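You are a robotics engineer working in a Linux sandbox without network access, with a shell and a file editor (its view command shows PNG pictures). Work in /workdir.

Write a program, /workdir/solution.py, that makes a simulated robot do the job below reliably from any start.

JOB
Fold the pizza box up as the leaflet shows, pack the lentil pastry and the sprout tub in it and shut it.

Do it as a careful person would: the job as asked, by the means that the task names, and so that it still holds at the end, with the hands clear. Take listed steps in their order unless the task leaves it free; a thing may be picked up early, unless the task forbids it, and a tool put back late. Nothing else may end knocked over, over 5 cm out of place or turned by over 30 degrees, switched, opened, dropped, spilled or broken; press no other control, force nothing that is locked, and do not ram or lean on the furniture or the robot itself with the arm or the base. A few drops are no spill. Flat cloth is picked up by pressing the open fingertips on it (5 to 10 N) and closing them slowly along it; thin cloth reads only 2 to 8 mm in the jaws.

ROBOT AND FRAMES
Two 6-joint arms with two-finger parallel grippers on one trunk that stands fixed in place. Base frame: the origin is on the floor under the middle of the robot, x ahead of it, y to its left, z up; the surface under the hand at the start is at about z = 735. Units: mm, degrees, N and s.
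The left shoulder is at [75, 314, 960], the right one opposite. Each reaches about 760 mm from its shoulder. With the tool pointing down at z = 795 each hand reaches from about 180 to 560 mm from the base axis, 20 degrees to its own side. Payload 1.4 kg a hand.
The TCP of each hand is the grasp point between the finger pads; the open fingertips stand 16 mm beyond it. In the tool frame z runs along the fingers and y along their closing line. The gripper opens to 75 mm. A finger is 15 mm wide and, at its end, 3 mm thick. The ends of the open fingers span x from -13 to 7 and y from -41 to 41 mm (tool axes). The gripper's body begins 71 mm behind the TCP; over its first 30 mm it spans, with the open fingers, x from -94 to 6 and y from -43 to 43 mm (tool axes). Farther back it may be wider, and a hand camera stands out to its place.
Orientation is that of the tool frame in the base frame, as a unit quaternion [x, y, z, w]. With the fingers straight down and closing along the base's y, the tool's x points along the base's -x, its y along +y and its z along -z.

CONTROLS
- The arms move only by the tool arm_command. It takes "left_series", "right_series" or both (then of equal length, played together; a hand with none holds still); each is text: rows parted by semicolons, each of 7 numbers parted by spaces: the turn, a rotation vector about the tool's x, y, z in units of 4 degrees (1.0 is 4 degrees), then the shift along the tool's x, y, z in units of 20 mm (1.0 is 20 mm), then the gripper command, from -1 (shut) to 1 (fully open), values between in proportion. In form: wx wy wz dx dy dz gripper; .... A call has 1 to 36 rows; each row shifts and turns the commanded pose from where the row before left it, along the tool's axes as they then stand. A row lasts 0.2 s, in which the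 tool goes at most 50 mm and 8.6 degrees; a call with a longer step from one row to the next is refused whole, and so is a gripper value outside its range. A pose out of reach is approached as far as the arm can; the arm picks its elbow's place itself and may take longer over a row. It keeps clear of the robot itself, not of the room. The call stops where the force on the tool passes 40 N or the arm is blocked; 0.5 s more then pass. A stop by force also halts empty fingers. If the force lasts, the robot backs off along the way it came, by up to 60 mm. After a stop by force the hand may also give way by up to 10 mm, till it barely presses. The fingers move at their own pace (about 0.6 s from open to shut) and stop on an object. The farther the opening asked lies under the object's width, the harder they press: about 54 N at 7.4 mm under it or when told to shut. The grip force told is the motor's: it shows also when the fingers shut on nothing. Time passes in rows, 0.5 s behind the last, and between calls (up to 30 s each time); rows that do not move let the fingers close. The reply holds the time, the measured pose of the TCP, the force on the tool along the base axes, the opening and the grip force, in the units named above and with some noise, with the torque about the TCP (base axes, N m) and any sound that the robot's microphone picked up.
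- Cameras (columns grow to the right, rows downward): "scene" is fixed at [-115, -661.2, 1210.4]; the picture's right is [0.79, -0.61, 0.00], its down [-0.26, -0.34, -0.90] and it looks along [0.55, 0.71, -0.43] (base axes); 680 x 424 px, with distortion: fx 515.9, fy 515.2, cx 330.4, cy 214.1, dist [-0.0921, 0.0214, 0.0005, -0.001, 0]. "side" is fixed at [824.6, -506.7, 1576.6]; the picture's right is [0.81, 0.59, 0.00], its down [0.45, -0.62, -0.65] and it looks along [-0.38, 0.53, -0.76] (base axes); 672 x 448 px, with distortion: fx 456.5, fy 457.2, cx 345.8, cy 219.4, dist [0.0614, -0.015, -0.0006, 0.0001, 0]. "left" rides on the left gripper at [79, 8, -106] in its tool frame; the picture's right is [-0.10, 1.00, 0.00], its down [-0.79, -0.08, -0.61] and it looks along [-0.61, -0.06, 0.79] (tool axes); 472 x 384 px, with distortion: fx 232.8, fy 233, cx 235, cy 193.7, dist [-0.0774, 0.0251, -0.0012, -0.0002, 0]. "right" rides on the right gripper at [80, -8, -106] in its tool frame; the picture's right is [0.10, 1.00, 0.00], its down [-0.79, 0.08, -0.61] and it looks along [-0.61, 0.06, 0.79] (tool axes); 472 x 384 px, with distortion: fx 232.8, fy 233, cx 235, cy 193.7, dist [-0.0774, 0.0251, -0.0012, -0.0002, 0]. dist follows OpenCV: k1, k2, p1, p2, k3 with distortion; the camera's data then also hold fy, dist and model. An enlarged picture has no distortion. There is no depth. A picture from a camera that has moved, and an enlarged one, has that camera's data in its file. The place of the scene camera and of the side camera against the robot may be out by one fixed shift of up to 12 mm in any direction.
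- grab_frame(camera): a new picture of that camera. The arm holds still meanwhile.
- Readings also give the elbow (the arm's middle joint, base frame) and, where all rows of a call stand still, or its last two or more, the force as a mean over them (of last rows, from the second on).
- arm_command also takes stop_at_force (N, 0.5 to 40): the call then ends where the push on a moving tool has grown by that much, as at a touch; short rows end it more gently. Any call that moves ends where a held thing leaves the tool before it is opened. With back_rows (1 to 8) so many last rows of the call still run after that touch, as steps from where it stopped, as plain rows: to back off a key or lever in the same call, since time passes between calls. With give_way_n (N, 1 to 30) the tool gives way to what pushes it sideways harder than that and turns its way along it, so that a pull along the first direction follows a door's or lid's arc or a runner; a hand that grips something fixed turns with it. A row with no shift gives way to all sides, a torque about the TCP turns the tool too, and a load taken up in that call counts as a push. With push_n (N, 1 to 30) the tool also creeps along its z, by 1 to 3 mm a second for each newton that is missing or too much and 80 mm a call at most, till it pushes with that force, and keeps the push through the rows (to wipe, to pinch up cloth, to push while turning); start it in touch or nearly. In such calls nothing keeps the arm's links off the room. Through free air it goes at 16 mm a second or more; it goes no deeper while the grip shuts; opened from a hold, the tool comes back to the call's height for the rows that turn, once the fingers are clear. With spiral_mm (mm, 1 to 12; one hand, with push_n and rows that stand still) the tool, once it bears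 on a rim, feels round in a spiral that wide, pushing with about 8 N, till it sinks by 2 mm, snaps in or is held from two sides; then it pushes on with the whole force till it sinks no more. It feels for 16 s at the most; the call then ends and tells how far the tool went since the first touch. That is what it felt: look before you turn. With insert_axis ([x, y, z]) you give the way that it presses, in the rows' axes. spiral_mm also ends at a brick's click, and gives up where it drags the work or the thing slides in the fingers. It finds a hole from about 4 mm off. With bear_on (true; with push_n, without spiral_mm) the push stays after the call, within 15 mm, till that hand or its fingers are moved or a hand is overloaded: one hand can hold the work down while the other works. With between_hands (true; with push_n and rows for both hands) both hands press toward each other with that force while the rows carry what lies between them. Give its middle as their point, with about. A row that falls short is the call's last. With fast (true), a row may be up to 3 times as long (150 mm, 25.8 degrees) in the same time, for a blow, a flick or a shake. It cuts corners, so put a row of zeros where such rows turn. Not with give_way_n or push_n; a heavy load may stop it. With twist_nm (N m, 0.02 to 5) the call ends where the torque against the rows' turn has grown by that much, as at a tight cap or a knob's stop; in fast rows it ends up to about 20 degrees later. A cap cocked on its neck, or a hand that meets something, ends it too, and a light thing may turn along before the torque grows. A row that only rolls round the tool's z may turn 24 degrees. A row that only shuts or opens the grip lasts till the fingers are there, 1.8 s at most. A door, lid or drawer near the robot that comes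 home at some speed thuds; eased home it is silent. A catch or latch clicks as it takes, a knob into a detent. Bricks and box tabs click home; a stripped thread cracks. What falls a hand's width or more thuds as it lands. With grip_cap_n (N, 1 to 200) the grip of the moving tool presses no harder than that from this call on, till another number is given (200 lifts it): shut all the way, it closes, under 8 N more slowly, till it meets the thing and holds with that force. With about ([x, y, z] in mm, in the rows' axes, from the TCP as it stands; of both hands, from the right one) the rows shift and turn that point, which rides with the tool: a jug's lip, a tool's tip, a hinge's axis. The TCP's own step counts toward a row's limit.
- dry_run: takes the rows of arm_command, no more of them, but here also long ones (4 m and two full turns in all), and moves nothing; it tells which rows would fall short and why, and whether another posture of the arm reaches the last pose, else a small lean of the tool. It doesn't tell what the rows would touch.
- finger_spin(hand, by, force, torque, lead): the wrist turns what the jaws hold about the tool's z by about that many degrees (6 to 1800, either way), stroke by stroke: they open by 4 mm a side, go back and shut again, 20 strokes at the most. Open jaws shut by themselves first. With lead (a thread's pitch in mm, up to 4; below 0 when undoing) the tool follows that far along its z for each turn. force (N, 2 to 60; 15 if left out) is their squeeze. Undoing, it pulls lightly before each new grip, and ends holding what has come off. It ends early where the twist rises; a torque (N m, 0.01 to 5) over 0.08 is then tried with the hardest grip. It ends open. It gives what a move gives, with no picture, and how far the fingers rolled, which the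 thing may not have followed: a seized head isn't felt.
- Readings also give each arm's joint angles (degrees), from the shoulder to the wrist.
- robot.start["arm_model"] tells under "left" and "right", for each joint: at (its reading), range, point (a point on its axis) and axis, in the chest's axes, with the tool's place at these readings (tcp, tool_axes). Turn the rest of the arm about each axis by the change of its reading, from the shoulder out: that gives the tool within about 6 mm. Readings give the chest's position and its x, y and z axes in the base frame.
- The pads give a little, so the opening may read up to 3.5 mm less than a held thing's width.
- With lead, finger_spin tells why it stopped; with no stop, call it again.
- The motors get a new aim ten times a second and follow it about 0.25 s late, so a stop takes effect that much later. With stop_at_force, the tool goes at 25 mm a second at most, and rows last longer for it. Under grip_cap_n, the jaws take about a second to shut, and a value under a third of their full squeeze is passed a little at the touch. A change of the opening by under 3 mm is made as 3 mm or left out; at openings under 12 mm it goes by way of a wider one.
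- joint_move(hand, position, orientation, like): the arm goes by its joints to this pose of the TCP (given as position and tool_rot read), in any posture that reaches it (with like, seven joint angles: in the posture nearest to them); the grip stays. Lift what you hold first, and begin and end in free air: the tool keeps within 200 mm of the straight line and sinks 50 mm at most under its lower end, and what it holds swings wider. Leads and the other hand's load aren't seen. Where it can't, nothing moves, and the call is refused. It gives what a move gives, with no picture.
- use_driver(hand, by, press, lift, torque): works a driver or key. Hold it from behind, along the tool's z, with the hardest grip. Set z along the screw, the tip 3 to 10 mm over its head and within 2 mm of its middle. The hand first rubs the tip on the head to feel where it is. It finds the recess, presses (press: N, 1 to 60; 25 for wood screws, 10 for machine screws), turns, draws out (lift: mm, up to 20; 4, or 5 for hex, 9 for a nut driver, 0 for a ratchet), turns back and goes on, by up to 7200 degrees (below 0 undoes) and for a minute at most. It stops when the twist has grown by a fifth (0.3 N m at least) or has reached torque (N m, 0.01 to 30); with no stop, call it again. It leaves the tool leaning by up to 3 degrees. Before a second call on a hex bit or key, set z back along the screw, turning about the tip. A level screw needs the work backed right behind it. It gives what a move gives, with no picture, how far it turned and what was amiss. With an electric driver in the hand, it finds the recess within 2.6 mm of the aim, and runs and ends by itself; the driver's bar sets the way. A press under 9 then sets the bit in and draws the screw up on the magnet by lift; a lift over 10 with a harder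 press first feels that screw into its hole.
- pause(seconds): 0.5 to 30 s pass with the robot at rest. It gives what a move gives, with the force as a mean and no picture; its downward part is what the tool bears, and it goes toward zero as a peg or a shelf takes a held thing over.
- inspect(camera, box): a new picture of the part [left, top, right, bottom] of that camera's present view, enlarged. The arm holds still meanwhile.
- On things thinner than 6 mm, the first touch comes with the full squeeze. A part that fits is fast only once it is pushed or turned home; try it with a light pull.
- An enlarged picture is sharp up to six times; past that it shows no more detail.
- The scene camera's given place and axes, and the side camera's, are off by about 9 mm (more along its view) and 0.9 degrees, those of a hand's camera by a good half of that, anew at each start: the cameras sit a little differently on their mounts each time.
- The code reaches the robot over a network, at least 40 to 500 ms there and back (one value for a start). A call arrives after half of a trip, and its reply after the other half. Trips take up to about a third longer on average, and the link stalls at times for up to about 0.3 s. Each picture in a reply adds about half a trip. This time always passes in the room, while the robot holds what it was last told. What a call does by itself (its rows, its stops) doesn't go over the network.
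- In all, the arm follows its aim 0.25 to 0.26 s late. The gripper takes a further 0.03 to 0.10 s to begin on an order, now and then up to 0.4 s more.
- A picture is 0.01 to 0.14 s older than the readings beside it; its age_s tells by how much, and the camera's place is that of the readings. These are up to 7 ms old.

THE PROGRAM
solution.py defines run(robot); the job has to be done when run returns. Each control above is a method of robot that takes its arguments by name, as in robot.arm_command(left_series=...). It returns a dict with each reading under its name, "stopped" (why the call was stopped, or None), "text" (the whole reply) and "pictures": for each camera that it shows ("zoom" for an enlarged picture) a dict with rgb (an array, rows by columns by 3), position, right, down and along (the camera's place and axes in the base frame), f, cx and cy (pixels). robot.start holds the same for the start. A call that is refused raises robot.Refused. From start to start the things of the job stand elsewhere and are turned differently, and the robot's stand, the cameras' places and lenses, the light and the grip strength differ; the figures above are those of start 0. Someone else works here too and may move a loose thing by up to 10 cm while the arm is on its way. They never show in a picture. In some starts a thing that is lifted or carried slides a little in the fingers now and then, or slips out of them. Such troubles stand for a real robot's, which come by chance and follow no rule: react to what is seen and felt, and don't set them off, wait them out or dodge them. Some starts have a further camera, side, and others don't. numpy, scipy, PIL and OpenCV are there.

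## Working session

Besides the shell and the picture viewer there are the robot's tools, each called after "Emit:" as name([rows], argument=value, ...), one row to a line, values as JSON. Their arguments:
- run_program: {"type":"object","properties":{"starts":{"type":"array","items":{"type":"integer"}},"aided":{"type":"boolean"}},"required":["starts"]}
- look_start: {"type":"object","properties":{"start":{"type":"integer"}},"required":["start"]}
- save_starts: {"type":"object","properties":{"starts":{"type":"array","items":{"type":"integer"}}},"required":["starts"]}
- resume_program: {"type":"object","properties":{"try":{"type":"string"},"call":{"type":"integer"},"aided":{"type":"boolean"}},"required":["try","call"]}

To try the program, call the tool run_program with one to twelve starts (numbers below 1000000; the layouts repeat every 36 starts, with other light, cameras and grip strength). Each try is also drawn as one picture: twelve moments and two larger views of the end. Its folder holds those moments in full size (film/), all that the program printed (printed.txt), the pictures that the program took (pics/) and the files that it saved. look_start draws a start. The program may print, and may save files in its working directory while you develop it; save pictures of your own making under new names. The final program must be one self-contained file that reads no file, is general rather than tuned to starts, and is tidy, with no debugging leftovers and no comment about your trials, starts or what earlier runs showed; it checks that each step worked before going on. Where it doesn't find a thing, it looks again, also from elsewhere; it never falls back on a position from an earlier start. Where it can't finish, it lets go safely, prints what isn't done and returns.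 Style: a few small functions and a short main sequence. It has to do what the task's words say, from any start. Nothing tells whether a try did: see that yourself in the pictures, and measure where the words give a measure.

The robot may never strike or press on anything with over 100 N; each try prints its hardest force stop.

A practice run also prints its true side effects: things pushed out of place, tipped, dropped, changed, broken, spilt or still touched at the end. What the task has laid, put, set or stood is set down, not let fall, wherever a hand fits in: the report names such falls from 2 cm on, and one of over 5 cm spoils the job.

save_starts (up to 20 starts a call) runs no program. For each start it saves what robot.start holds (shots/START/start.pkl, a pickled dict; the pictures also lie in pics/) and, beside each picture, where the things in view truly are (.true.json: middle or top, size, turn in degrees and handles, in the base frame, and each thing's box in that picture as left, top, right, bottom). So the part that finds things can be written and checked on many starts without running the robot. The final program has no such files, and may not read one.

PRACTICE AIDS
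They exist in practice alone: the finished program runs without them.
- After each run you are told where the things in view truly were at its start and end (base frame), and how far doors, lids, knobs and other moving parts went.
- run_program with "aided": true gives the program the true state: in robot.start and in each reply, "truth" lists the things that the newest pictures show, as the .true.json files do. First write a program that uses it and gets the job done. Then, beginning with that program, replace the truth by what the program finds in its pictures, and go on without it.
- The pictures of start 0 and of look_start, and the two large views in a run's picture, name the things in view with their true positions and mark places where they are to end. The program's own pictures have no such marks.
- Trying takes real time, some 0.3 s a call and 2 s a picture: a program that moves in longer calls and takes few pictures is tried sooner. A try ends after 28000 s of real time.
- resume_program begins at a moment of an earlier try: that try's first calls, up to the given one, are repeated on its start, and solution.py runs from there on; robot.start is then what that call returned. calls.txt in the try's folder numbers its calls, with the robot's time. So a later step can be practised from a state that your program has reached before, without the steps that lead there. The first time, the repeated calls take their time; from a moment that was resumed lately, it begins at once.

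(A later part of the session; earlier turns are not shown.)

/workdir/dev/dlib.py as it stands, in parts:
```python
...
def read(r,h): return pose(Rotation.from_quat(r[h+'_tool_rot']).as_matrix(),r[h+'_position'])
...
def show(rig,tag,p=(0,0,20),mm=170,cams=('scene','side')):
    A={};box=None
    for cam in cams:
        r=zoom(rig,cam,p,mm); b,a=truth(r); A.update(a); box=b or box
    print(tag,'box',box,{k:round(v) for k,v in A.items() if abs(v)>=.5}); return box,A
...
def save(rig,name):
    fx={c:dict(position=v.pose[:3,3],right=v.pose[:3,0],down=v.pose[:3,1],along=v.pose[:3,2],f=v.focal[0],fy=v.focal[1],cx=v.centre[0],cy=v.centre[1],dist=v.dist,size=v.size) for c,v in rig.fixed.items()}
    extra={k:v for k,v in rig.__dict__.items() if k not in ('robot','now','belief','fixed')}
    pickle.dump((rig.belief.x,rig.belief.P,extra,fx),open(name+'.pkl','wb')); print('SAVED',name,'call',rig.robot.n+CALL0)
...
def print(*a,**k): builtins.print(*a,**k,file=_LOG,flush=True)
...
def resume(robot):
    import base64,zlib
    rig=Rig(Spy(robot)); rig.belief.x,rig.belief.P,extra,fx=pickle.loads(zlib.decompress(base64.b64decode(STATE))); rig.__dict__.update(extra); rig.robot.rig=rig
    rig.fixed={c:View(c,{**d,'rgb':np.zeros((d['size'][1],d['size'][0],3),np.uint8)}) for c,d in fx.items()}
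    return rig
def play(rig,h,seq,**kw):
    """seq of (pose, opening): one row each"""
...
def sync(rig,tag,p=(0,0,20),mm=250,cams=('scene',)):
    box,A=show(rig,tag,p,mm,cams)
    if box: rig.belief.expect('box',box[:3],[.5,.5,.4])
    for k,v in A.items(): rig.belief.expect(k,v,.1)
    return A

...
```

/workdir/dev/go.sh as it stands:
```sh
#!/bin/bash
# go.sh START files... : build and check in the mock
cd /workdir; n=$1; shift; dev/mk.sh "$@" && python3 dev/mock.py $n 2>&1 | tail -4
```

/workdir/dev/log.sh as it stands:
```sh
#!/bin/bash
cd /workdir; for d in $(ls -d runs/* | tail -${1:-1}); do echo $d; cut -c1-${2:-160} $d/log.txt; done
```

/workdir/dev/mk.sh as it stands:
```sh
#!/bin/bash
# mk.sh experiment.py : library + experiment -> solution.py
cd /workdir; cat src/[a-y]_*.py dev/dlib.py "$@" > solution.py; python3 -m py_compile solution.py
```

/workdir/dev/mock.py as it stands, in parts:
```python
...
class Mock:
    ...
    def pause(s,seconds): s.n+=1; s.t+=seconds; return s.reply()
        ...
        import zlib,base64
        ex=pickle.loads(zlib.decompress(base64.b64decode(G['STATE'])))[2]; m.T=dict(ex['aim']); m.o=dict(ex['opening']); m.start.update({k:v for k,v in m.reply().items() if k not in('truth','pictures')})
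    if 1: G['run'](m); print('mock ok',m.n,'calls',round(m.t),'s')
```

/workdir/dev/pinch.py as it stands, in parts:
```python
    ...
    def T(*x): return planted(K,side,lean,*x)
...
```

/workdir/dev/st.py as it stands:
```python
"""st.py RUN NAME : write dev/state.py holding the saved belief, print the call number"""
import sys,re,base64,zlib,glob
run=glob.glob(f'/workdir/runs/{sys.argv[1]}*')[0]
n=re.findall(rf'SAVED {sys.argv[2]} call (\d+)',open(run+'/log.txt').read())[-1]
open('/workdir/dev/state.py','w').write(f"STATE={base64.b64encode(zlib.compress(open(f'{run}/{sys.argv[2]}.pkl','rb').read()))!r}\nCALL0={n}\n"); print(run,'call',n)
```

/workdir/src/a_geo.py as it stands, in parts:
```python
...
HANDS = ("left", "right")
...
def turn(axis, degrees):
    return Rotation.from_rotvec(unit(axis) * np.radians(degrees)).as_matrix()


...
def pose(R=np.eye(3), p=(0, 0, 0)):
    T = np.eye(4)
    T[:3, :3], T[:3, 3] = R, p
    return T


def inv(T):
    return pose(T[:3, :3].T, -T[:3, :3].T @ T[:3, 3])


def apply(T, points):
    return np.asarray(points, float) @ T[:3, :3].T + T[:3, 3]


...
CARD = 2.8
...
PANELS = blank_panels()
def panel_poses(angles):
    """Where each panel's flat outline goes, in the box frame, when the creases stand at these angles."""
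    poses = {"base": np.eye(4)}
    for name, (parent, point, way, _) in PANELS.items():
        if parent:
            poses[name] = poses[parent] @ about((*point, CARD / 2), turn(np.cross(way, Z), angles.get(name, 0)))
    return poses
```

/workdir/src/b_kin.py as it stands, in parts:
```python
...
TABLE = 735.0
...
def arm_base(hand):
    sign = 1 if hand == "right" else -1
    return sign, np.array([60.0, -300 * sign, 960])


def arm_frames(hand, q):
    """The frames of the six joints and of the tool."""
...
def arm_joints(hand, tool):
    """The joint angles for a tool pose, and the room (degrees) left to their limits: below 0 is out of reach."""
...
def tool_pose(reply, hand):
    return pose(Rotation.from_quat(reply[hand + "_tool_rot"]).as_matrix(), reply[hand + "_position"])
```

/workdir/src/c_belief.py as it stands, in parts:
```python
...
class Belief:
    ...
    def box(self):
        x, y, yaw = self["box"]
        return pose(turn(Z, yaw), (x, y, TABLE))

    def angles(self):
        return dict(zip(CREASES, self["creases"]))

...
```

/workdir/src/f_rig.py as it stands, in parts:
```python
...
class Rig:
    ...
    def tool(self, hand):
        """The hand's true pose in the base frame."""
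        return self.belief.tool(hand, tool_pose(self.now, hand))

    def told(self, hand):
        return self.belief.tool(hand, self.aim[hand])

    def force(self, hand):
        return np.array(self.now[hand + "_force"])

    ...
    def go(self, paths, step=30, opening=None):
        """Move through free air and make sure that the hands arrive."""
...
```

View /workdir/start0/pics/000_scene.png

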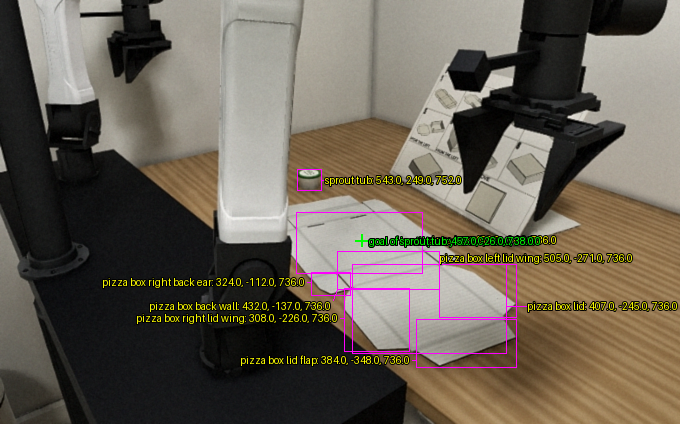

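```bash
cd /workdir; ls runs | tail -8; ls -la runs/*/raw.pkl; cat > dev/kfit.py <<'E'
import sys,pickle,glob,numpy as np
src=''.join(open(f).read() for f in sorted(glob.glob('/workdir/src/[a-b]_*.py'))); exec(src)
np.set_printoptions(precision=2,suppress=True,linewidth=200)
AX=[Z,Y,Y,Y,X,Z]
def jac(h,q):
    F=arm_frames(h,q); s=arm_base(h)[0]; sg=[s,1,1,1,s,s]
    ax=np.array([F[i][:3,:3]@AX[i]*sg[i] for i in range(6)]); 
    return np.r_[np.cross(ax,F[6][:3,3]-np.array([f[:3,3] for f in F[:6]])).T/1000,ax.T]
def load(f):
    o=[];fh=open(f,'rb')
    while 1:
        try:o.append(pickle.load(fh))
        except EOFError: return o
if __name__=='__main__':
  for f in sys.argv[1:]:
    for aim,r,kw in load(f):
        for h in HANDS:
            if h+'_series' not in kw: continue
            qa=arm_joints(h,aim[h])[0]; q=arm_joints(h,tool_pose(r,h))[0]
            tau=-jac(h,q).T@np.r_[r[h+'_force'],r[h+'_moment']]
            print(h[0],'dq',qa-q,'tau',tau,'F',np.round(r[h+'_force']),r['stopped'] or '')
E
python3 dev/kfit.py runs/027*/raw.pkl | head -60
```

```text
020_start32
021_start32
022_start32
023_start32
024_start32
025_start32
026_start32
027_start32
-rw-r--r-- 1 agent agent  85631 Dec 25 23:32 runs/018_start32/raw.pkl
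-rw-r--r-- 1 agent agent  11357 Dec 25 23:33 runs/019_start32/raw.pkl
-rw-r--r-- 1 agent agent  11375 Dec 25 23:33 runs/020_start32/raw.pkl
-rw-r--r-- 1 agent agent      0 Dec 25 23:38 runs/022_start32/raw.pkl
-rw-r--r-- 1 agent agent  56837 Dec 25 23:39 runs/023_start32/raw.pkl
-rw-r--r-- 1 agent agent  20817 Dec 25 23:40 runs/024_start32/raw.pkl
-rw-r--r-- 1 agent agent  55237 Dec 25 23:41 runs/025_start32/raw.pkl
-rw-r--r-- 1 agent agent  83433 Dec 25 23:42 runs/026_start32/raw.pkl
-rw-r--r-- 1 agent agent 121493 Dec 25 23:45 runs/027_start32/raw.pkl
r dq [-0.02  0.39 -0.08 -0.22 -0.27 -0.04] tau [-0.05  0.71  0.91  0.4   0.02  0.04] F [1. 1. 1.] 
r dq [ 0.13  1.73  0.12 -1.66 -0.37 -0.05] tau [-0.59  8.83  3.15 -0.35 -0.25 -0.06] F [-6. -4. 28.] 
r dq [ 0.08  1.47  0.49 -2.11 -0.28 -0.07] tau [-0.71  8.58  3.59 -0.09 -0.01  0.08] F [-5. -2. 26.] 
r dq [-0.08  1.48  0.57 -2.52 -0.18 -0.04] tau [-1.24  9.6   3.9  -0.27  0.2  -0.06] F [-6. -2. 30.] 
r dq [ 0.02  1.7   0.02 -1.98  0.32 -0.01] tau [-0.74  8.5   2.94 -0.77  0.2  -0.07] F [-6. -3. 26.] 
r dq [ 0.09  1.58  0.35 -2.42  0.49 -0.05] tau [-0.36  9.62  4.13 -0.57  0.36 -0.04] F [-3. -2. 28.] 
r dq [ 0.23  1.4   0.58 -2.68  1.17 -0.02] tau [ 0.53  9.75  4.54 -0.53  0.25 -0.04] F [-0. -2. 27.] 
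r dq [ 0.07  1.53  0.54 -2.68  1.02 -0.18] tau [ 0.47  8.45  3.75 -0.83  0.48 -0.02] F [ 0. -2. 23.] 
r dq [ 0.21  1.58  0.11 -2.64  1.97 -0.54] tau [ 0.99  7.42  3.08 -0.99  0.49  0.02] F [ 1. -3. 20.] 
r dq [ 0.17  1.62 -0.3  -3.36  2.97 -1.01] tau [ 1.15  7.37  3.89 -0.44  0.64  0.01] F [ 4. -1. 18.] 
r dq [ 0.21  1.73 -0.27 -4.62  3.68 -0.69] tau [ 0.51  7.3   2.33 -1.93  0.92 -0.  ] F [-0. -3. 20.] 
r dq [ 0.34  1.43  0.16 -5.59  3.82 -0.14] tau [ 0.8   6.97  2.18 -2.05  0.82 -0.11] F [ 0. -3. 19.] 
r dq [ 0.29  1.56 -0.08 -5.56  3.85 -0.24] tau [ 0.13  6.38  2.12 -1.71  0.91  0.  ] F [ 0. -2. 17.] 
r dq [ 0.26  1.57 -0.13 -5.5   3.86 -0.27] tau [ 0.26  6.5   2.01 -1.97  0.98 -0.16] F [-0. -2. 18.] 
r dq [ 0.26  1.48 -0.12 -5.42  3.86 -0.27] tau [ 0.07  6.18  1.8  -1.95  0.9  -0.11] F [-1. -2. 17.] 
r dq [ 0.24  1.67 -0.53 -5.    3.8  -0.39] tau [ 0.84  6.95  3.45 -0.74  0.97  0.01] F [ 5.  1. 16.] 
r dq [ 0.26  1.63 -0.54 -4.95  3.88 -0.43] tau [ 0.78  7.05  3.26 -1.02  1.   -0.05] F [ 4.  0. 17.] 
r dq [ 0.24  1.64 -0.61 -4.87  3.89 -0.45] tau [ 0.85  6.71  3.36 -0.69  0.94 -0.01] F [ 5.  1. 16.] 
r dq [ 0.06  0.41 -0.49 -0.08  0.59 -0.66] tau [-0.27 -0.87 -1.35 -0.84 -0.06 -0.15] F [-4. -2. -0.] 
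r dq [-0.11 -0.15  0.41 -0.05  0.37 -0.3 ] tau [-0.19 -0.56 -0.8  -0.45 -0.11 -0.04] F [-2. -2. -1.] 
r dq [-0.05  0.83 -1.23  0.52 -0.05 -0.21] tau [-0.38  0.84  1.9   1.63  0.07  0.26] F [5. 5. 0.] 
r dq [ 0.06 -0.17  0.6  -0.21  0.07 -0.1 ] tau [ 0.26 -0.46 -1.03 -0.89 -0.05 -0.14] F [-3. -3. -0.] 
r dq [-0.06 -0.44  1.35 -0.64 -0.63 -0.31] tau [ 0.1   0.87  0.85  0.48 -0.02  0.05] F [2. 1. 1.] 
r dq [ 0.13  0.19 -1.11  0.8   0.28  0.05] tau [ 0.39  1.51  1.84  1.25 -0.14  0.16] F [5. 2. 1.] 
r dq [ 0.15  0.27 -0.23  0.3   0.33  0.15] tau [ 0.51  0.86  2.3   2.21 -0.22  0.34] F [ 9.  3. -2.] 
r dq [ 0.11  0.94  0.68 -1.66  0.8   0.07] tau [ 0.83  7.12  3.81  0.33 -0.08  0.09] F [ 2. -1. 14.] 
r dq [ 0.17  1.08  1.51 -2.4   0.87 -0.09] tau [1.21 9.64 4.98 0.03 0.22 0.03] F [ 3. -2. 20.] 
r dq [ 0.16  0.94  1.79 -2.64  0.83 -0.07] tau [ 0.47  8.43  3.57 -0.89  0.38 -0.15] F [-2. -2. 19.] 
r dq [ 0.32  1.14  1.98 -3.3   1.35 -0.05] tau [ 1.81 11.02  5.58 -0.09  0.16 -0.01] F [ 2. -3. 24.] 
r dq [ 0.26  1.52  1.57 -3.27  1.18 -0.16] tau [ 2.41 12.57  5.88 -0.45 -0.1  -0.03] F [ 0. -6. 28.] 
r dq [ 0.32  1.42  2.06 -3.98  1.24 -0.06] tau [ 1.84 13.09  5.96 -0.46  0.02 -0.11] F [-1. -5. 30.] 
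r dq [ 0.02  1.63  1.29 -3.88  1.16 -0.71] tau [ 0.04 12.69  5.   -0.69  0.26 -0.12] F [-6. -4. 31.] 
r dq [ 0.06 -0.27  0.44 -0.21  0.05  0.1 ] tau [-0.21 -1.57 -0.99 -0.27  0.09 -0.09] F [-0.  0. -3.] 
r dq [ 0.06 -0.14  0.36 -0.13 -0.03  0.1 ] tau [ 0.25 -0.09  0.14  0.16 -0.09  0.04] F [ 1. -0. -0.] 
r dq [ 0.08 -0.55  1.81 -1.27 -0.06  0.09] tau [-0.49  0.67  0.04 -0.39  0.15 -0.13] F [-2.  0.  2.] 
r dq [-0.08 -0.44  0.4  -0.35 -0.07  0.24] tau [ 0.1   0.38  1.14  1.18 -0.05  0.22] F [ 4.  2. -1.] 
r dq [ 0.02  0.36 -0.78  0.55  0.25  0.23] tau [-0.34 -1.09 -2.07 -1.88  0.06 -0.26] F [-7. -3.  1.] 
r dq [ 0.07  1.46 -0.53 -0.81  0.81 -0.16] tau [-0.22  6.64  2.1  -1.52  0.46 -0.28] F [-5. -2. 16.] 
r dq [ 0.2   1.65 -0.03 -1.3   0.99 -0.42] tau [ 1.2  10.54  5.4   0.02  0.26  0.01] F [ 3. -2. 22.] 
r dq [ 0.17  1.59  0.12 -1.53  1.06 -0.43] tau [ 0.85  8.82  3.52 -1.12  0.29 -0.16] F [-3. -4. 20.] 
r dq [ 0.35  2.1  -0.4  -1.06  1.3  -0.74] tau [ 1.43 11.66  5.71 -0.21  0.23  0.13] F [ 1. -3. 25.] 
r dq [ 0.27  1.56  1.14 -2.44  0.8  -0.75] tau [ 1.41 12.91  6.02 -0.34  0.23 -0.12] F [-1. -4. 29.] 
r dq [ 0.33  2.04  0.18 -1.53  0.86 -0.73] tau [ 1.31 13.13  5.97 -0.09  0.03  0.  ] F [-3. -5. 31.] 
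r dq [ 0.08  1.91  0.15 -1.1   0.06 -0.79] tau [-0.3  11.75  3.97 -0.6  -0.04 -0.14] F [-10.  -4.  30.] 
r dq [-0.14  1.32  0.38  0.28 -0.6  -0.51] tau [ 0.04 10.66  4.66  0.47 -0.27  0.12] F [-5. -3. 25.] 
r dq [-0.01  0.93  0.19  1.89 -0.66 -0.09] tau [ 0.39  6.09  1.73 -0.26 -0.32 -0.07] F [-6. -4. 16.] 
r dq [ 0.    0.81 -0.08  2.95 -0.83  0.43] tau [ 0.4   4.27  2.37  0.79 -0.4   0.16] F [-0. -1.  9.] 
r dq [ 0.11  0.85  0.03  3.79 -1.42  0.81] tau [ 0.77  4.88  3.23  1.28 -0.45  0.27] F [ 2. -1.  9.] 
r dq [ 0.06 -0.07  0.13  0.19 -0.04  0.16] tau [-0.33 -0.54 -0.36 -0.1   0.05 -0.01] F [-0.  0. -1.] 
r dq [ 0.08 -0.14 -0.03  0.51  0.07 -0.01] tau [-0.15 -1.6  -1.   -0.23  0.07 -0.04] F [-0.  0. -3.] 
```

```bash
cd /workdir; cat > dev/k1.py <<'E'
import glob,numpy as np
exec(''.join(open(f).read() for f in sorted(glob.glob('/workdir/src/[a-b]_*.py'))))
def frame(B,name,along):
    _,point,way,_=PANELS[name]
    return B@pose(np.column_stack([way,np.cross(Z,way),Z]),np.array([*point,CARD/2])+np.abs(np.cross(Z,way))*along)
def held(K,side,lean,e,rho):
    R=turn(Y,90-e)@turn(X,-lean)@np.column_stack([side*Y,side*X,-Z])
    return K@pose(R,turn(Y,90-e)@(0,0,rho)-R@(0,0,16))
def body_ok(T):
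    # rough: gripper points must stay ahead of the beam
    P=apply(T,[(0,0,16),(-94,43,-71),(-94,-43,-71),(6,43,-71),(6,-43,-71),(100,0,-106),(-44,0,-166),(-94,0,-130)])
    return ((P[:,0]>165)|(P[:,2]>915)).all() and P[1:,2].min()>TABLE+8
if __name__=='__main__':
  for bx in [(380,-50,0),(380,-130,0),(380,-220,0),(430,-50,0),(430,-130,0),(430,-220,0),(400,-100,-20),(400,-100,20)]:
    B=pose(turn(Z,bx[2]),(bx[0],bx[1],TABLE)); print(bx)
    for name in ('near','far'):
        for h in HANDS:
            best=[]
            for side in (1,-1):
                for lean in (-45,-30,-15,0,15,30,45):
                  for al in (-50,0,50):
                    K=frame(B,name,al)
                    ok=[e for e in range(30,160,5) if arm_joints(h,held(K,side,lean,e,15))[1]>3 and body_ok(held(K,side,lean,e,15))]
                    if ok and len(ok)==(ok[-1]-ok[0])//5+1: best.append((min(ok[-1],145)-max(ok[0],55)-abs(lean)*.3,ok[0],ok[-1],side,lean,al))
            best.sort(reverse=True); print('   ',name,h,[b[1:] for b in best[:3]])
E
python3 dev/k1.py
```

```text
(380, -50, 0)
    near left [(50, 145, -1, -30, 50), (50, 140, -1, -30, 0), (50, 140, -1, -45, 50)]
    near right [(50, 145, 1, 30, 50), (50, 145, 1, 30, 0), (50, 145, 1, 30, -50)]
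    far left [(65, 140, 1, 45, 50), (75, 145, 1, 30, 50), (70, 140, 1, 45, 0)]
    far right [(65, 145, 1, -15, -50), (70, 145, 1, -15, 0), (75, 150, 1, 0, -50)]
(380, -130, 0)
    near left [(50, 140, -1, -30, 50), (50, 140, -1, -45, 50), (50, 140, -1, -45, 0)]
    near right [(50, 145, 1, 30, 50), (55, 140, 1, 15, -50), (50, 135, 1, 0, -50)]
    far left [(70, 140, 1, 45, 50), (85, 145, 1, 30, 50), (80, 140, 1, 45, 0)]
    far right [(65, 145, 1, -15, 0), (65, 145, 1, -15, -50), (70, 150, 1, 0, 0)]
(380, -220, 0)
    near left [(50, 140, -1, -45, 50), (50, 135, -1, -45, 0), (50, 120, -1, -30, 50)]
    near right [(55, 140, 1, 15, 50), (60, 140, 1, 0, -50), (50, 135, 1, 0, 50)]
    far left [(85, 140, 1, 45, 50), (100, 145, 1, 30, 50), (100, 140, 1, 45, 0)]
    far right [(65, 145, 1, -15, 50), (70, 150, 1, 0, 50), (70, 150, -1, 0, 0)]
(430, -50, 0)
    near left [(40, 140, -1, -45, 50), (40, 140, -1, -45, 0), (40, 140, -1, -45, -50)]
    near right [(50, 140, 1, 45, 0), (50, 140, 1, 45, -50), (40, 140, 1, 45, 50)]
    far left [(85, 145, 1, 30, 50), (80, 140, 1, 45, 50), (80, 140, 1, 45, 0)]
    far right [(80, 145, 1, -15, 0), (80, 145, 1, -15, -50), (85, 150, 1, 0, -50)]
(430, -130, 0)
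    near left [(40, 140, -1, -45, 50), (40, 135, -1, -45, 0), (35, 125, -1, -30, 50)]
    near right [(50, 135, -1, 15, -50), (45, 135, -1, 15, 0), (50, 130, -1, 0, -50)]
    far left [(85, 140, 1, 45, 50), (95, 145, 1, 30, 50), (90, 140, 1, 45, 0)]
    far right [(75, 145, 1, -15, 0), (75, 145, 1, -15, -50), (80, 150, 1, 0, 0)]
(430, -220, 0)
    near left [(40, 130, -1, -45, 50), (40, 115, -1, -45, 0), (35, 110, -1, -30, 50)]
    near right [(50, 135, -1, 15, 0), (45, 135, -1, 15, 50), (55, 130, -1, 0, 0)]
    far left [(100, 140, 1, 45, 50), (115, 145, 1, 30, 50), (110, 140, 1, 45, 0)]
    far right [(75, 145, 1, -15, 50), (75, 145, 1, -15, 0), (75, 145, 1, -15, -50)]
(400, -100, -20)
    near left [(55, 125, 1, -30, 50), (55, 125, 1, -30, 0), (35, 120, 1, -15, 50)]
    near right [(45, 145, 1, 15, -50), (40, 145, 1, 15, 0), (50, 145, 1, 30, -50)]
    far left [(100, 150, -1, 0, 50), (100, 145, -1, 15, 50), (100, 145, -1, 15, 0)]
    far right [(55, 145, -1, -30, -50), (60, 145, -1, -30, 0), (65, 150, -1, -15, -50)]
(400, -100, 20)
    near left [(50, 145, -1, -30, 50), (45, 145, -1, -30, 0), (45, 140, -1, -15, 50)]
    near right [(45, 130, -1, 15, 50), (45, 130, -1, 15, 0), (40, 130, -1, 15, -50)]
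    far left [(60, 145, 1, 30, 50), (50, 140, 1, 45, 0), (40, 140, 1, 45, 50)]
    far right [(80, 150, 1, 0, 0), (80, 150, 1, 0, -50), (80, 150, -1, 0, -50)]
```

```bash
cd /workdir; python3 dev/st.py 027 near; cat > dev/face.py <<'E'
def hinge(rig,name,along):
    parent,point,way,_=PANELS[name]
    return rig.belief.box()@panel_poses(rig.belief.angles())[parent]@pose(np.column_stack([way,np.cross(Z,way),Z]),np.array([*point,CARD/2])+np.abs(np.cross(Z,way))*along)
def held(K,side,lean,e,rho,off=0):
    R=turn(Y,90-e)@turn(X,-lean)@np.column_stack([side*Y,side*X,-Z])
    return K@pose(R,turn(Y,90-e)@(off,0,rho)-R@(0,0,16))
def report(rig,h,K,tag):
    T=inv(K)@rig.tool(h); U=inv(K)@rig.told(h); e=lambda T: np.degrees(np.arctan2(-T[2,2],-T[0,2]))
    print('  ',tag,'tip',apply(T,(0,0,16)),'e %.1f/%.1f'%(e(T),e(U)),'lag',(apply(U,(0,0,16))-apply(T,(0,0,16))).round(),'o',rig.now[h+'_opening'],'F',(K[:3,:3].T@rig.force(h)).round(),rig.now['stopped'] or '')
E
cat > dev/e13.py <<'E'
def run(robot):
    rig=resume(robot); b=rig.belief; h='right'
    sync(rig,'start')
    K=hinge(rig,'near',-20); p=apply(inv(b.box())@K,(0,0,20))
    T=lambda e,rho,off=0: held(K,1,20,e,rho,off)
    rig.go({h:[T(65,80),T(65,19)]},opening={h:62}); report(rig,h,K,'at'); show(rig,'at',p,110)
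    play(rig,h,[(T(65,19),45),(T(65,19),30),(T(65,21),18),(T(65,23),8),(T(65,24),0),(T(65,24),0)],grip_cap_n=200); report(rig,h,K,'shut'); show(rig,'shut',p,110)
    e=65
    for top in (90,110,125,140,148):
        play(rig,h,[(T(x,24),0) for x in np.linspace(e,top,8)[1:]]); report(rig,h,K,'top'); show(rig,'top',p,110,cams=('scene',))
        e=top-35
        play(rig,h,[(T(x,24),0) for x in np.linspace(top,e,7)[1:]]+[(T(e,24),30)]*2); report(rig,h,K,'back'); show(rig,'REST',p,110,cams=('scene',))
        play(rig,h,[(T(e,24),0)]*3)
    play(rig,h,[(T(e,24),40)]*2+[(T(e,90),40)]); sync(rig,'end'); save(rig,'near')
E
dev/go.sh 32 dev/state.py dev/face.py dev/e13.py
```

```text
/workdir/runs/027_start32 call 143
mock ok 34 calls 39 s
```

Emit:
resume_program(try="027_start32", call=143, aided=true)

```text
start 32: the program ran to its end; ended at 200 s after 34 calls; force stops 0; side effects: none; picture: runs/028_start32/film.png
truly, at the start (base frame, mm): pizza box middle [417.0, -25.0, 736.0], turned 175.0 degrees; lentil pastry middle [325.0, 228.0, 749.0], turned -87.0 degrees; pizza box inside top [417.0, -26.0, 738.0], turned 175.0 degrees; sprout tub middle [452.0, 219.0, 752.0], turned -93.0 degrees; pizza box right back ear middle [297.0, -129.0, 736.0], turned to 0.0 degrees (shut 90.0, open 0.0); pizza box right side middle [307.0, -14.0, 736.0], turned to 0.0 degrees (shut 90.0, open 0.0); pizza box back wall middle [407.0, -140.0, 736.0], turned to -0.0 degrees (shut 90.0, open 0.0); pizza box right lid wing middle [296.0, -244.0, 736.0], turned to 0.0 degrees (shut 90.0, open 0.0); pizza box right front ear middle [318.0, 102.0, 736.0], turned to -0.0 degrees (shut 90.0, open 0.0); pizza box inner wall middle [433.0, 145.0, 736.0],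 turned to 0.0 degrees (shut 90.0, open 0.0); pizza box lid middle [396.0, -250.0, 736.0], turned to 0.0 degrees (shut 90.0, open 0.0); pizza box front wall middle [428.0, 91.0, 736.0], turned to -0.0 degrees (shut 90.0, open 0.0); pizza box wall top middle [431.0, 118.0, 736.0], turned to -0.0 degrees (shut 90.0, open 0.0); pizza box left back ear middle [517.0, -150.0, 736.0], turned to 0.0 degrees (shut 90.0, open 0.0); pizza box left side middle [528.0, -35.0, 736.0], turned to 0.0 degrees (shut 90.0, open 0.0); pizza box left lid wing middle [496.0, -263.0, 736.0], turned to 0.0 degrees (shut 90.0, open 0.0)
truly, at the end (base frame, mm): pizza box middle [442.0, -8.0, 736.0], turned 173.0 degrees; lentil pastry middle [325.0, 228.0, 749.0], turned -87.0 degrees; pizza box inside top [441.0, -10.0, 738.0], turned 173.0 degrees; sprout tub middle [452.0, 219.0, 752.0], turned -93.0 degrees; pizza box right side middle [349.0, 3.0, 760.0], turned to 73.9 degrees (shut 90.0, open 0.0); pizza box right back ear middle [335.0, -111.0, 759.0], turned to -0.5 degrees (shut 90.0, open 0.0); pizza box back wall middle [427.0, -123.0, 736.0], turned to -0.0 degrees (shut 90.0, open 0.0); pizza box right front ear middle [363.0, 120.0, 760.0], turned to -0.5 degrees (shut 90.0, open 0.0); pizza box front wall middle [456.0, 107.0, 737.0], turned to 0.1 degrees (shut 90.0, open 0.0); pizza box left side middle [551.0, -22.0, 737.0], turned to 0.2 degrees (shut 90.0, open 0.0); pizza box right lid wing middle [314.0, -224.0, 737.0], turned to 0.2 degrees (shut 90.0, open 0.0); pizza box left back ear middle [537.0, -136.0, 737.0], turned to 0.4 degrees (shut 90.0, open 0.0); pizza box lid middle [414.0, -233.0, 736.0], turned to 0.0 degrees (shut 90.0, open 0.0); pizza box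 wall top middle [459.0, 134.0, 737.0], turned to 0.0 degrees (shut 90.0, open 0.0); pizza box inner wall middle [462.0, 161.0, 737.0], turned to 0.0 degrees (shut 90.0, open 0.0); pizza box left front ear middle [566.0, 95.0, 737.0], turned to 0.2 degrees (shut 90.0, open 0.0)
truly, parts that move: pizza box right back ear turns from 90 (shut) to 0 (open) degrees: 0 at the start, -0.5 to 0.1 on the way, -0.5 at the end; pizza box right side turns from 90 (shut) to 0 (open) degrees: 0 at the start, 0 to 134.7 on the way, 73.9 at the end; pizza box back wall turns from 90 (shut) to 0 (open) degrees: -0 at the start, -0 to 0.4 on the way, -0 at the end; pizza box right lid wing turns from 90 (shut) to 0 (open) degrees: 0 at the start, 0 to 0.2 on the way, 0.2 at the end; pizza box right front ear turns from 90 (shut) to 0 (open) degrees: -0 at the start, -0.5 to -0 on the way, -0.5 at the end; pizza box inner wall turns from 90 (shut) to 0 (open) degrees: 0 at the start, 0 to 0 on the way, 0 at the end; pizza box lid turns from 90 (shut) to 0 (open) degrees: 0 at the start, -0.2 to 0.1 on the way, 0 at the end; pizza box front wall turns from 90 (shut) to 0 (open) degrees: -0 at the start, -0 to 0.4 on the way, 0.1 at the end
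```

```bash
cd /workdir; dev/log.sh
```

```text
runs/028_start32
start box [423.0, -29.0, -6.0, 736.0, 0] {'near': 35}
   at tip [ 6.3  0.5 18.2] e 64.8/65.0 lag [ 2. -1. -1.] o 62.6 F [1. 1. 2.] 
at box [423.0, -29.0, -6.0, 736.0, 0] {'near': 35}
   shut tip [-0.8 -2.5 29.9] e 61.5/65.0 lag [11.  2. -8.] o 2.2 F [-0.  3.  3.] 
shut box [442.0, -32.0, -8.0, 736.0, 0] {'near': 60}
   top tip [-15.1  -2.5  33.4] e 85.8/90.0 lag [15.  3. -9.] o 2.2 F [ 2.  3. 14.] 
top box [443.0, -30.0, -8.0, 736.0, 0] {'near': 85}
   back tip [11.5  0.6 22.1] e 54.6/55.0 lag [ 2. -1. -2.] o 29.9 F [ 0. -1.  2.] 
REST box [440.0, -29.0, -7.0, 736.0, 0] {'near': 41}
   top tip [-24.5  -1.4  32.6] e 106.1/110.0 lag [ 16.   1. -10.] o 2.2 F [-5.  3. 22.] 
top box [444.0, -25.0, -8.0, 736.0, 0] {'near': 105}
   back tip [ 4.6  0.8 24.5] e 74.6/75.0 lag [ 2. -1. -1.] o 29.9 F [ 0. -1. -1.] 
REST box [444.0, -25.0, -8.0, 736.0, 0] {'near': 52}
   top tip [-12.3  -0.8  29.1] e 125.9/125.0 lag [-2.  1. -9.] o 1.8 F [1. 3. 8.] 
top box [417.0, -19.0, -8.0, 736.0, 0] {'near': 126}
   back tip [ 0.7  0.7 26.3] e 90.5/90.0 lag [-1. -1. -2.] o 29.9 F [ 1.  1. -0.] 
REST box [427.0, -21.0, -9.0, 736.0, 0] {'near': 68}
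   # 23 right hand out of reach, approached as far as the arm can: row 14 (row 14: joint 4 at its end (1 is at the shoulder); short by 2.0 mm and 3.0 degrees)
   top tip [-14.9  -1.4  21. ] e 134.4/140.0 lag [-2.  2. -6.] o 2.2 F [1. 1. 5.] 
top box [421.0, -16.0, -7.0, 736.0, 0] {'near': 134}
   back tip [-2.8 -0.3 23.6] e 99.5/105.0 lag [-3.  0. -0.] o 29.9 F [ 1. -0. -0.] 
REST box [427.0, -18.0, -8.0, 736.0, 0] {'near': 77}
   # 28 right hand out of reach, approached as far as the arm can: row 7 (row 7: joint 4 at its end (1 is at the shoulder); short by 16.0 mm and 6.0 degrees)
   top tip [-9.5  4.4 18.7] e 135.5/148.0 lag [13. 10. -3.] o 2.2 F [2. 1. 4.] 
top box [417.0, -19.0, -7.0, 736.0, 0] {'near': 135}
   back tip [-20.   -8.9  24.6] e 101.0/113.0 lag [11.  9. -3.] o 30.2 F [-1. -2. -1.] 
REST box [443.0, -10.0, -7.0, 737.0, 0] {'near': 79, 'near back ear': 0, 'near front ear': 0}
end box [442.0, -8.0, -7.0, 736.0, 0] {'near': 74, 'near back ear': 0, 'near front ear': 0}
SAVED near call 177
```

```bash
cd /workdir; python3 dev/st.py 028 near; cat > dev/e14.py <<'E'
def run(robot):
    rig=resume(robot); b=rig.belief; h='right'
    A=sync(rig,'start')
    rig.robot.pause(seconds=30); A=sync(rig,'after 30 s')
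    for top,hold in ((130,0),(130,30),(130,120),(130,0)):
        K=hinge(rig,'near',-20); p=apply(inv(b.box())@K,(0,0,20))
        T=lambda e,rho,off=0: held(K,1,20,e,rho,off)
        e=A['near']
        rig.go({h:[T(e,70),T(e,22)]},opening={h:30})
        play(rig,h,[(T(e,22),0)]*3)
        play(rig,h,[(T(x,20),0) for x in np.linspace(e,top,9)[1:]]); report(rig,h,K,'top'); show(rig,'top',p,110,cams=('scene',))
        for k in range(hold//30): rig.robot.pause(seconds=30)
        if hold: report(rig,h,K,'held'); show(rig,'held',p,110,cams=('scene',))
        play(rig,h,[(T(x,22),0) for x in np.linspace(top,e+5,8)[1:]]+[(T(e+5,22),50)]*2+[(T(e+5,70),50)]); A=sync(rig,'REST %d'%hold,p,150)
        rig.robot.pause(seconds=30); A=sync(rig,'after 30 s',p,150)
    save(rig,'near')
E
dev/go.sh 32 dev/state.py dev/face.py dev/e14.py
```

```text
/workdir/runs/028_start32 call 177
    stopped = self.move(paths, step, opening)
  File "/workdir/solution.py", line 472, in move
    raise Trouble(f"the {hand} hand can't reach where it has to go")
<run_path>.Trouble: the right hand can't reach where it has to go
```

Emit:
resume_program(try="028_start32", call=34, aided=true)

```text
start 32: the program crashed; ended at 88 s after 7 calls; force stops 1, the hardest at 60 N; side effects: pie box right side is still touched; picture: runs/029_start32/film.png
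truly, at the start (base frame, mm): pizza box middle [417.0, -25.0, 736.0], turned 175.0 degrees; lentil pastry middle [325.0, 228.0, 749.0], turned -87.0 degrees; pizza box inside top [417.0, -26.0, 738.0], turned 175.0 degrees; sprout tub middle [452.0, 219.0, 752.0], turned -93.0 degrees; pizza box right back ear middle [297.0, -129.0, 736.0], turned to 0.0 degrees (shut 90.0, open 0.0); pizza box right side middle [307.0, -14.0, 736.0], turned to 0.0 degrees (shut 90.0, open 0.0); pizza box back wall middle [407.0, -140.0, 736.0], turned to -0.0 degrees (shut 90.0, open 0.0); pizza box right lid wing middle [296.0, -244.0, 736.0], turned to 0.0 degrees (shut 90.0, open 0.0); pizza box right front ear middle [318.0, 102.0, 736.0], turned to -0.0 degrees (shut 90.0, open 0.0); pizza box inner wall middle [433.0, 145.0, 736.0], turned to 0.0 degrees (shut 90.0, open 0.0); pizza box lid middle [396.0, -250.0, 736.0], turned to 0.0 degrees (shut 90.0, open 0.0); pizza box front wall middle [428.0, 91.0, 736.0], turned to -0.0 degrees (shut 90.0, open 0.0); pizza box wall top middle [431.0, 118.0, 736.0], turned to -0.0 degrees (shut 90.0, open 0.0); pizza box left back ear middle [517.0, -150.0, 736.0], turned to 0.0 degrees (shut 90.0, open 0.0); pizza box left side middle [528.0, -35.0, 736.0], turned to 0.0 degrees (shut 90.0, open 0.0); pizza box left lid wing middle [496.0, -263.0, 736.0], turned to 0.0 degrees (shut 90.0, open 0.0)
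truly, at the end (base frame, mm): pizza box middle [432.0, -28.0, 741.0], turned 174.0 degrees; lentil pastry middle [325.0, 228.0, 749.0], turned -87.0 degrees; pizza box inside top [431.0, -29.0, 743.0], turned 174.0 degrees; sprout tub middle [452.0, 219.0, 752.0], turned -93.0 degrees; pizza box right side middle [322.0, -17.0, 736.0], turned to 2.9 degrees (shut 90.0, open 0.0); pizza box right back ear middle [310.0, -131.0, 737.0], turned to 1.4 degrees (shut 90.0, open 0.0); pizza box right front ear middle [333.0, 100.0, 737.0], turned to 0.9 degrees (shut 90.0, open 0.0); pizza box back wall middle [420.0, -143.0, 741.0], turned to 0.9 degrees (shut 90.0, open 0.0); pizza box front wall middle [443.0, 88.0, 741.0], turned to 0.2 degrees (shut 90.0, open 0.0); pizza box wall top middle [446.0, 115.0, 741.0], turned to -0.0 degrees (shut 90.0, open 0.0); pizza box right lid wing middle [309.0, -246.0, 738.0], turned to 0.6 degrees (shut 90.0, open 0.0); pizza box inner wall middle [448.0, 142.0, 741.0], turned to -0.0 degrees (shut 90.0, open 0.0); pizza box left side middle [542.0, -39.0, 747.0], turned to 0.0 degrees (shut 90.0, open 0.0); pizza box lid middle [409.0, -253.0, 743.0], turned to -0.2 degrees (shut 90.0, open 0.0); pizza box left back ear middle [530.0, -153.0, 747.0], turned to 0.1 degrees (shut 90.0, open 0.0); pizza box left front ear middle [553.0, 78.0, 747.0], turned to 0.0 degrees (shut 90.0, open 0.0)
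truly, parts that move: pizza box right back ear turns from 90 (shut) to 0 (open) degrees: 0 at the start, 0 to 1.4 on the way, 1.4 at the end; pizza box right side turns from 90 (shut) to 0 (open) degrees: 0 at the start, 0 to 27.3 on the way, 2.9 at the end; pizza box back wall turns from 90 (shut) to 0 (open) degrees: -0 at the start, -0 to 0.9 on the way, 0.9 at the end; pizza box right lid wing turns from 90 (shut) to 0 (open) degrees: 0 at the start, 0 to 0.6 on the way, 0.6 at the end; pizza box right front ear turns from 90 (shut) to 0 (open) degrees: -0 at the start, -0 to 0.9 on the way, 0.9 at the end; pizza box inner wall turns from 90 (shut) to 0 (open) degrees: 0 at the start, 0 to 0 on the way, -0 at the end; pizza box lid turns from 90 (shut) to 0 (open) degrees: 0 at the start, -0.2 to 0 on the way, -0.2 at the end; pizza box front wall turns from 90 (shut) to 0 (open) degrees: -0 at the start, -0 to 0.2 on the way, 0.2 at the end
Traceback (most recent call last):
  File "solution.py", line 635, in run
    rig.go({h:[T(e,70),T(e,22)]},opening={h:30})
    ~~~~~~^^^^^^^^^^^^^^^^^^^^^^^^^^^^^^^^^^^^^^
  File "solution.py", line 494, in go
    raise Trouble("a hand did not get where it has to go")
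<run_path>.Trouble: a hand did not get where it has to go
```

```bash
cd /workdir; dev/log.sh; head -3 runs/028*/calls.txt; tail -3 runs/028*/calls.txt
```

```text
runs/029_start32
start box [415.0, -24.0, -5.0, 736.0, 0] {'near': 27}
after 30 s box [415.0, -25.0, -5.0, 736.0, 0] {'near': 27}
   # 4 stopped in row 5 (right hand): the force on the tool passed its limit at 60 N (the readings are from after the stop); the commanded pose is now the measu
   # 5 right hand out of reach, approached as far as the arm can: row 7 (row 7: the arm would meet the robot's body; short by 2.0 mm and 6.0 degrees)
   # 6 right hand out of reach, approached as far as the arm can: row 1 (row 1: the arm would meet the robot's body; short by 5.0 mm and 6.0 degrees)
   # 7 right hand out of reach, approached as far as the arm can: row 1 (row 1: the arm would meet the robot's body; short by 4.0 mm and 6.0 degrees)
1 2.4 s arm_command
2 5.0 s arm_command
3 5.8 s arm_command
175 198.1 s arm_command
176 199.7 s arm_command
177 199.8 s inspect
```

```bash
cd /workdir; sed -i "s/e=A\['near'\]/e=b['near'][0]/" dev/e14.py; sed -i "s/        ex=pickle.loads/        m.start['truth']=[]; ex=pickle.loads/" dev/mock.py; dev/go.sh 32 dev/state.py dev/face.py dev/e14.py
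```

```text
mock ok 42 calls 344 s
```

Emit:
resume_program(try="028_start32", call=177, aided=true)

```text
start 32: the program ran to its end; ended at 548 s after 43 calls; force stops 0; side effects: none; picture: runs/030_start32/film.png
truly, at the start (base frame, mm): pizza box middle [417.0, -25.0, 736.0], turned 175.0 degrees; lentil pastry middle [325.0, 228.0, 749.0], turned -87.0 degrees; pizza box inside top [417.0, -26.0, 738.0], turned 175.0 degrees; sprout tub middle [452.0, 219.0, 752.0], turned -93.0 degrees; pizza box right back ear middle [297.0, -129.0, 736.0], turned to 0.0 degrees (shut 90.0, open 0.0); pizza box right side middle [307.0, -14.0, 736.0], turned to 0.0 degrees (shut 90.0, open 0.0); pizza box back wall middle [407.0, -140.0, 736.0], turned to -0.0 degrees (shut 90.0, open 0.0); pizza box right lid wing middle [296.0, -244.0, 736.0], turned to 0.0 degrees (shut 90.0, open 0.0); pizza box right front ear middle [318.0, 102.0, 736.0], turned to -0.0 degrees (shut 90.0, open 0.0); pizza box inner wall middle [433.0, 145.0, 736.0], turned to 0.0 degrees (shut 90.0, open 0.0); pizza box lid middle [396.0, -250.0, 736.0], turned to 0.0 degrees (shut 90.0, open 0.0); pizza box front wall middle [428.0, 91.0, 736.0], turned to -0.0 degrees (shut 90.0, open 0.0); pizza box wall top middle [431.0, 118.0, 736.0], turned to -0.0 degrees (shut 90.0, open 0.0); pizza box left back ear middle [517.0, -150.0, 736.0], turned to 0.0 degrees (shut 90.0, open 0.0); pizza box left side middle [528.0, -35.0, 736.0], turned to 0.0 degrees (shut 90.0, open 0.0); pizza box left lid wing middle [496.0, -263.0, 736.0], turned to 0.0 degrees (shut 90.0, open 0.0)
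truly, at the end (base frame, mm): pizza box middle [426.0, -3.0, 736.0], turned 171.0 degrees; lentil pastry middle [325.0, 228.0, 749.0], turned -87.0 degrees; pizza box inside top [426.0, -5.0, 738.0], turned 171.0 degrees; sprout tub middle [452.0, 219.0, 752.0], turned -93.0 degrees; pizza box right side middle [334.0, 11.0, 760.0], turned to 75.5 degrees (shut 90.0, open 0.0); pizza box right back ear middle [317.0, -103.0, 760.0], turned to -0.4 degrees (shut 90.0, open 0.0); pizza box back wall middle [408.0, -117.0, 737.0], turned to 0.1 degrees (shut 90.0, open 0.0); pizza box right front ear middle [352.0, 127.0, 760.0], turned to -0.4 degrees (shut 90.0, open 0.0); pizza box front wall middle [444.0, 112.0, 737.0], turned to 0.0 degrees (shut 90.0, open 0.0); pizza box right lid wing middle [291.0, -214.0, 737.0], turned to 0.1 degrees (shut 90.0, open 0.0); pizza box wall top middle [448.0, 139.0, 737.0], turned to -0.0 degrees (shut 90.0, open 0.0); pizza box left side middle [535.0, -20.0, 737.0], turned to 0.3 degrees (shut 90.0, open 0.0); pizza box lid middle [391.0, -226.0, 737.0], turned to -0.1 degrees (shut 90.0, open 0.0); pizza box inner wall middle [452.0, 165.0, 737.0], turned to -0.0 degrees (shut 90.0, open 0.0); pizza box left back ear middle [517.0, -134.0, 737.0], turned to 0.4 degrees (shut 90.0, open 0.0); pizza box left front ear middle [553.0, 96.0, 737.0], turned to 0.2 degrees (shut 90.0, open 0.0)
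truly, parts that move: pizza box right back ear turns from 90 (shut) to 0 (open) degrees: 0 at the start, -0.5 to 0.1 on the way, -0.4 at the end; pizza box right side turns from 90 (shut) to 0 (open) degrees: 0 at the start, 0 to 134.7 on the way, 75.5 at the end; pizza box back wall turns from 90 (shut) to 0 (open) degrees: -0 at the start, -0.1 to 0.4 on the way, 0.1 at the end; pizza box right lid wing turns from 90 (shut) to 0 (open) degrees: 0 at the start, 0 to 0.2 on the way, 0.1 at the end; pizza box right front ear turns from 90 (shut) to 0 (open) degrees: -0 at the start, -0.5 to -0 on the way, -0.4 at the end; pizza box inner wall turns from 90 (shut) to 0 (open) degrees: 0 at the start, 0 to 0 on the way, -0 at the end; pizza box lid turns from 90 (shut) to 0 (open) degrees: 0 at the start, -0.2 to 0.1 on the way, -0.1 at the end; pizza box front wall turns from 90 (shut) to 0 (open) degrees: -0 at the start, -0 to 0.4 on the way, 0 at the end
```

```bash
cd /workdir; dev/log.sh
```

```text
runs/030_start32
start box [442.0, -8.0, -7.0, 736.0, 0] {'near': 74, 'near back ear': 0, 'near front ear': 0}
after 30 s box [442.0, -8.0, -7.0, 736.0, 0] {'near': 74, 'near back ear': 0, 'near front ear': 0}
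   top tip [-11.8  -1.1  18.5] e 130.0/130.0 lag [-1.  1. -3.] o 2.2 F [-5. -3.  5.] 
top box [438.0, -6.0, -7.0, 736.0, 0] {'near': 130, 'near back ear': 0, 'near front ear': 0}
REST 0 box [438.0, -7.0, -7.0, 736.0, 0] {'near': 74, 'near back ear': 0, 'near front ear': 0}
after 30 s box [438.0, -7.0, -7.0, 736.0, 0] {'near': 74, 'near back ear': 0, 'near front ear': 0}
   top tip [-13.1  -0.2  17.9] e 129.7/130.0 lag [ 0.  0. -3.] o 2.2 F [0. 1. 2.] 
top box [440.0, -3.0, -7.0, 736.0, 0] {'near': 128, 'near back ear': 0, 'near front ear': 0}
   held tip [-13.1  -0.2  17.9] e 129.7/130.0 lag [ 0.  0. -3.] o 2.2 F [0. 1. 2.] 
held box [436.0, -4.0, -7.0, 736.0, 0] {'near': 130, 'near back ear': 0, 'near front ear': 0}
REST 30 box [435.0, -5.0, -7.0, 736.0, 0] {'near': 75, 'near back ear': 0, 'near front ear': 0}
after 30 s box [435.0, -5.0, -7.0, 736.0, 0] {'near': 75, 'near back ear': 0, 'near front ear': 0}
   top tip [-12.2  -1.2  17.9] e 130.2/130.0 lag [-1.  1. -3.] o 2.2 F [-1.  1.  6.] 
top box [434.0, -2.0, -7.0, 736.0, 0] {'near': 129, 'near back ear': 0, 'near front ear': 0}
   held tip [-12.2  -1.2  17.9] e 130.2/130.0 lag [-1.  1. -3.] o 2.2 F [-1.  1.  6.] 
held box [431.0, -3.0, -8.0, 736.0, 0] {'near': 130}
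REST 120 box [430.0, -4.0, -8.0, 736.0, 0] {'near': 76}
after 30 s box [430.0, -4.0, -8.0, 736.0, 0] {'near': 76}
   top tip [-12.1  -1.9  19.4] e 130.5/130.0 lag [-1.  2. -4.] o 2.2 F [-0. -0.  7.] 
top box [428.0, -2.0, -9.0, 736.0, 0] {'near': 130}
REST 0 box [426.0, -3.0, -9.0, 736.0, 0] {'near': 76}
after 30 s box [426.0, -3.0, -9.0, 736.0, 0] {'near': 76}
SAVED near call 220
```

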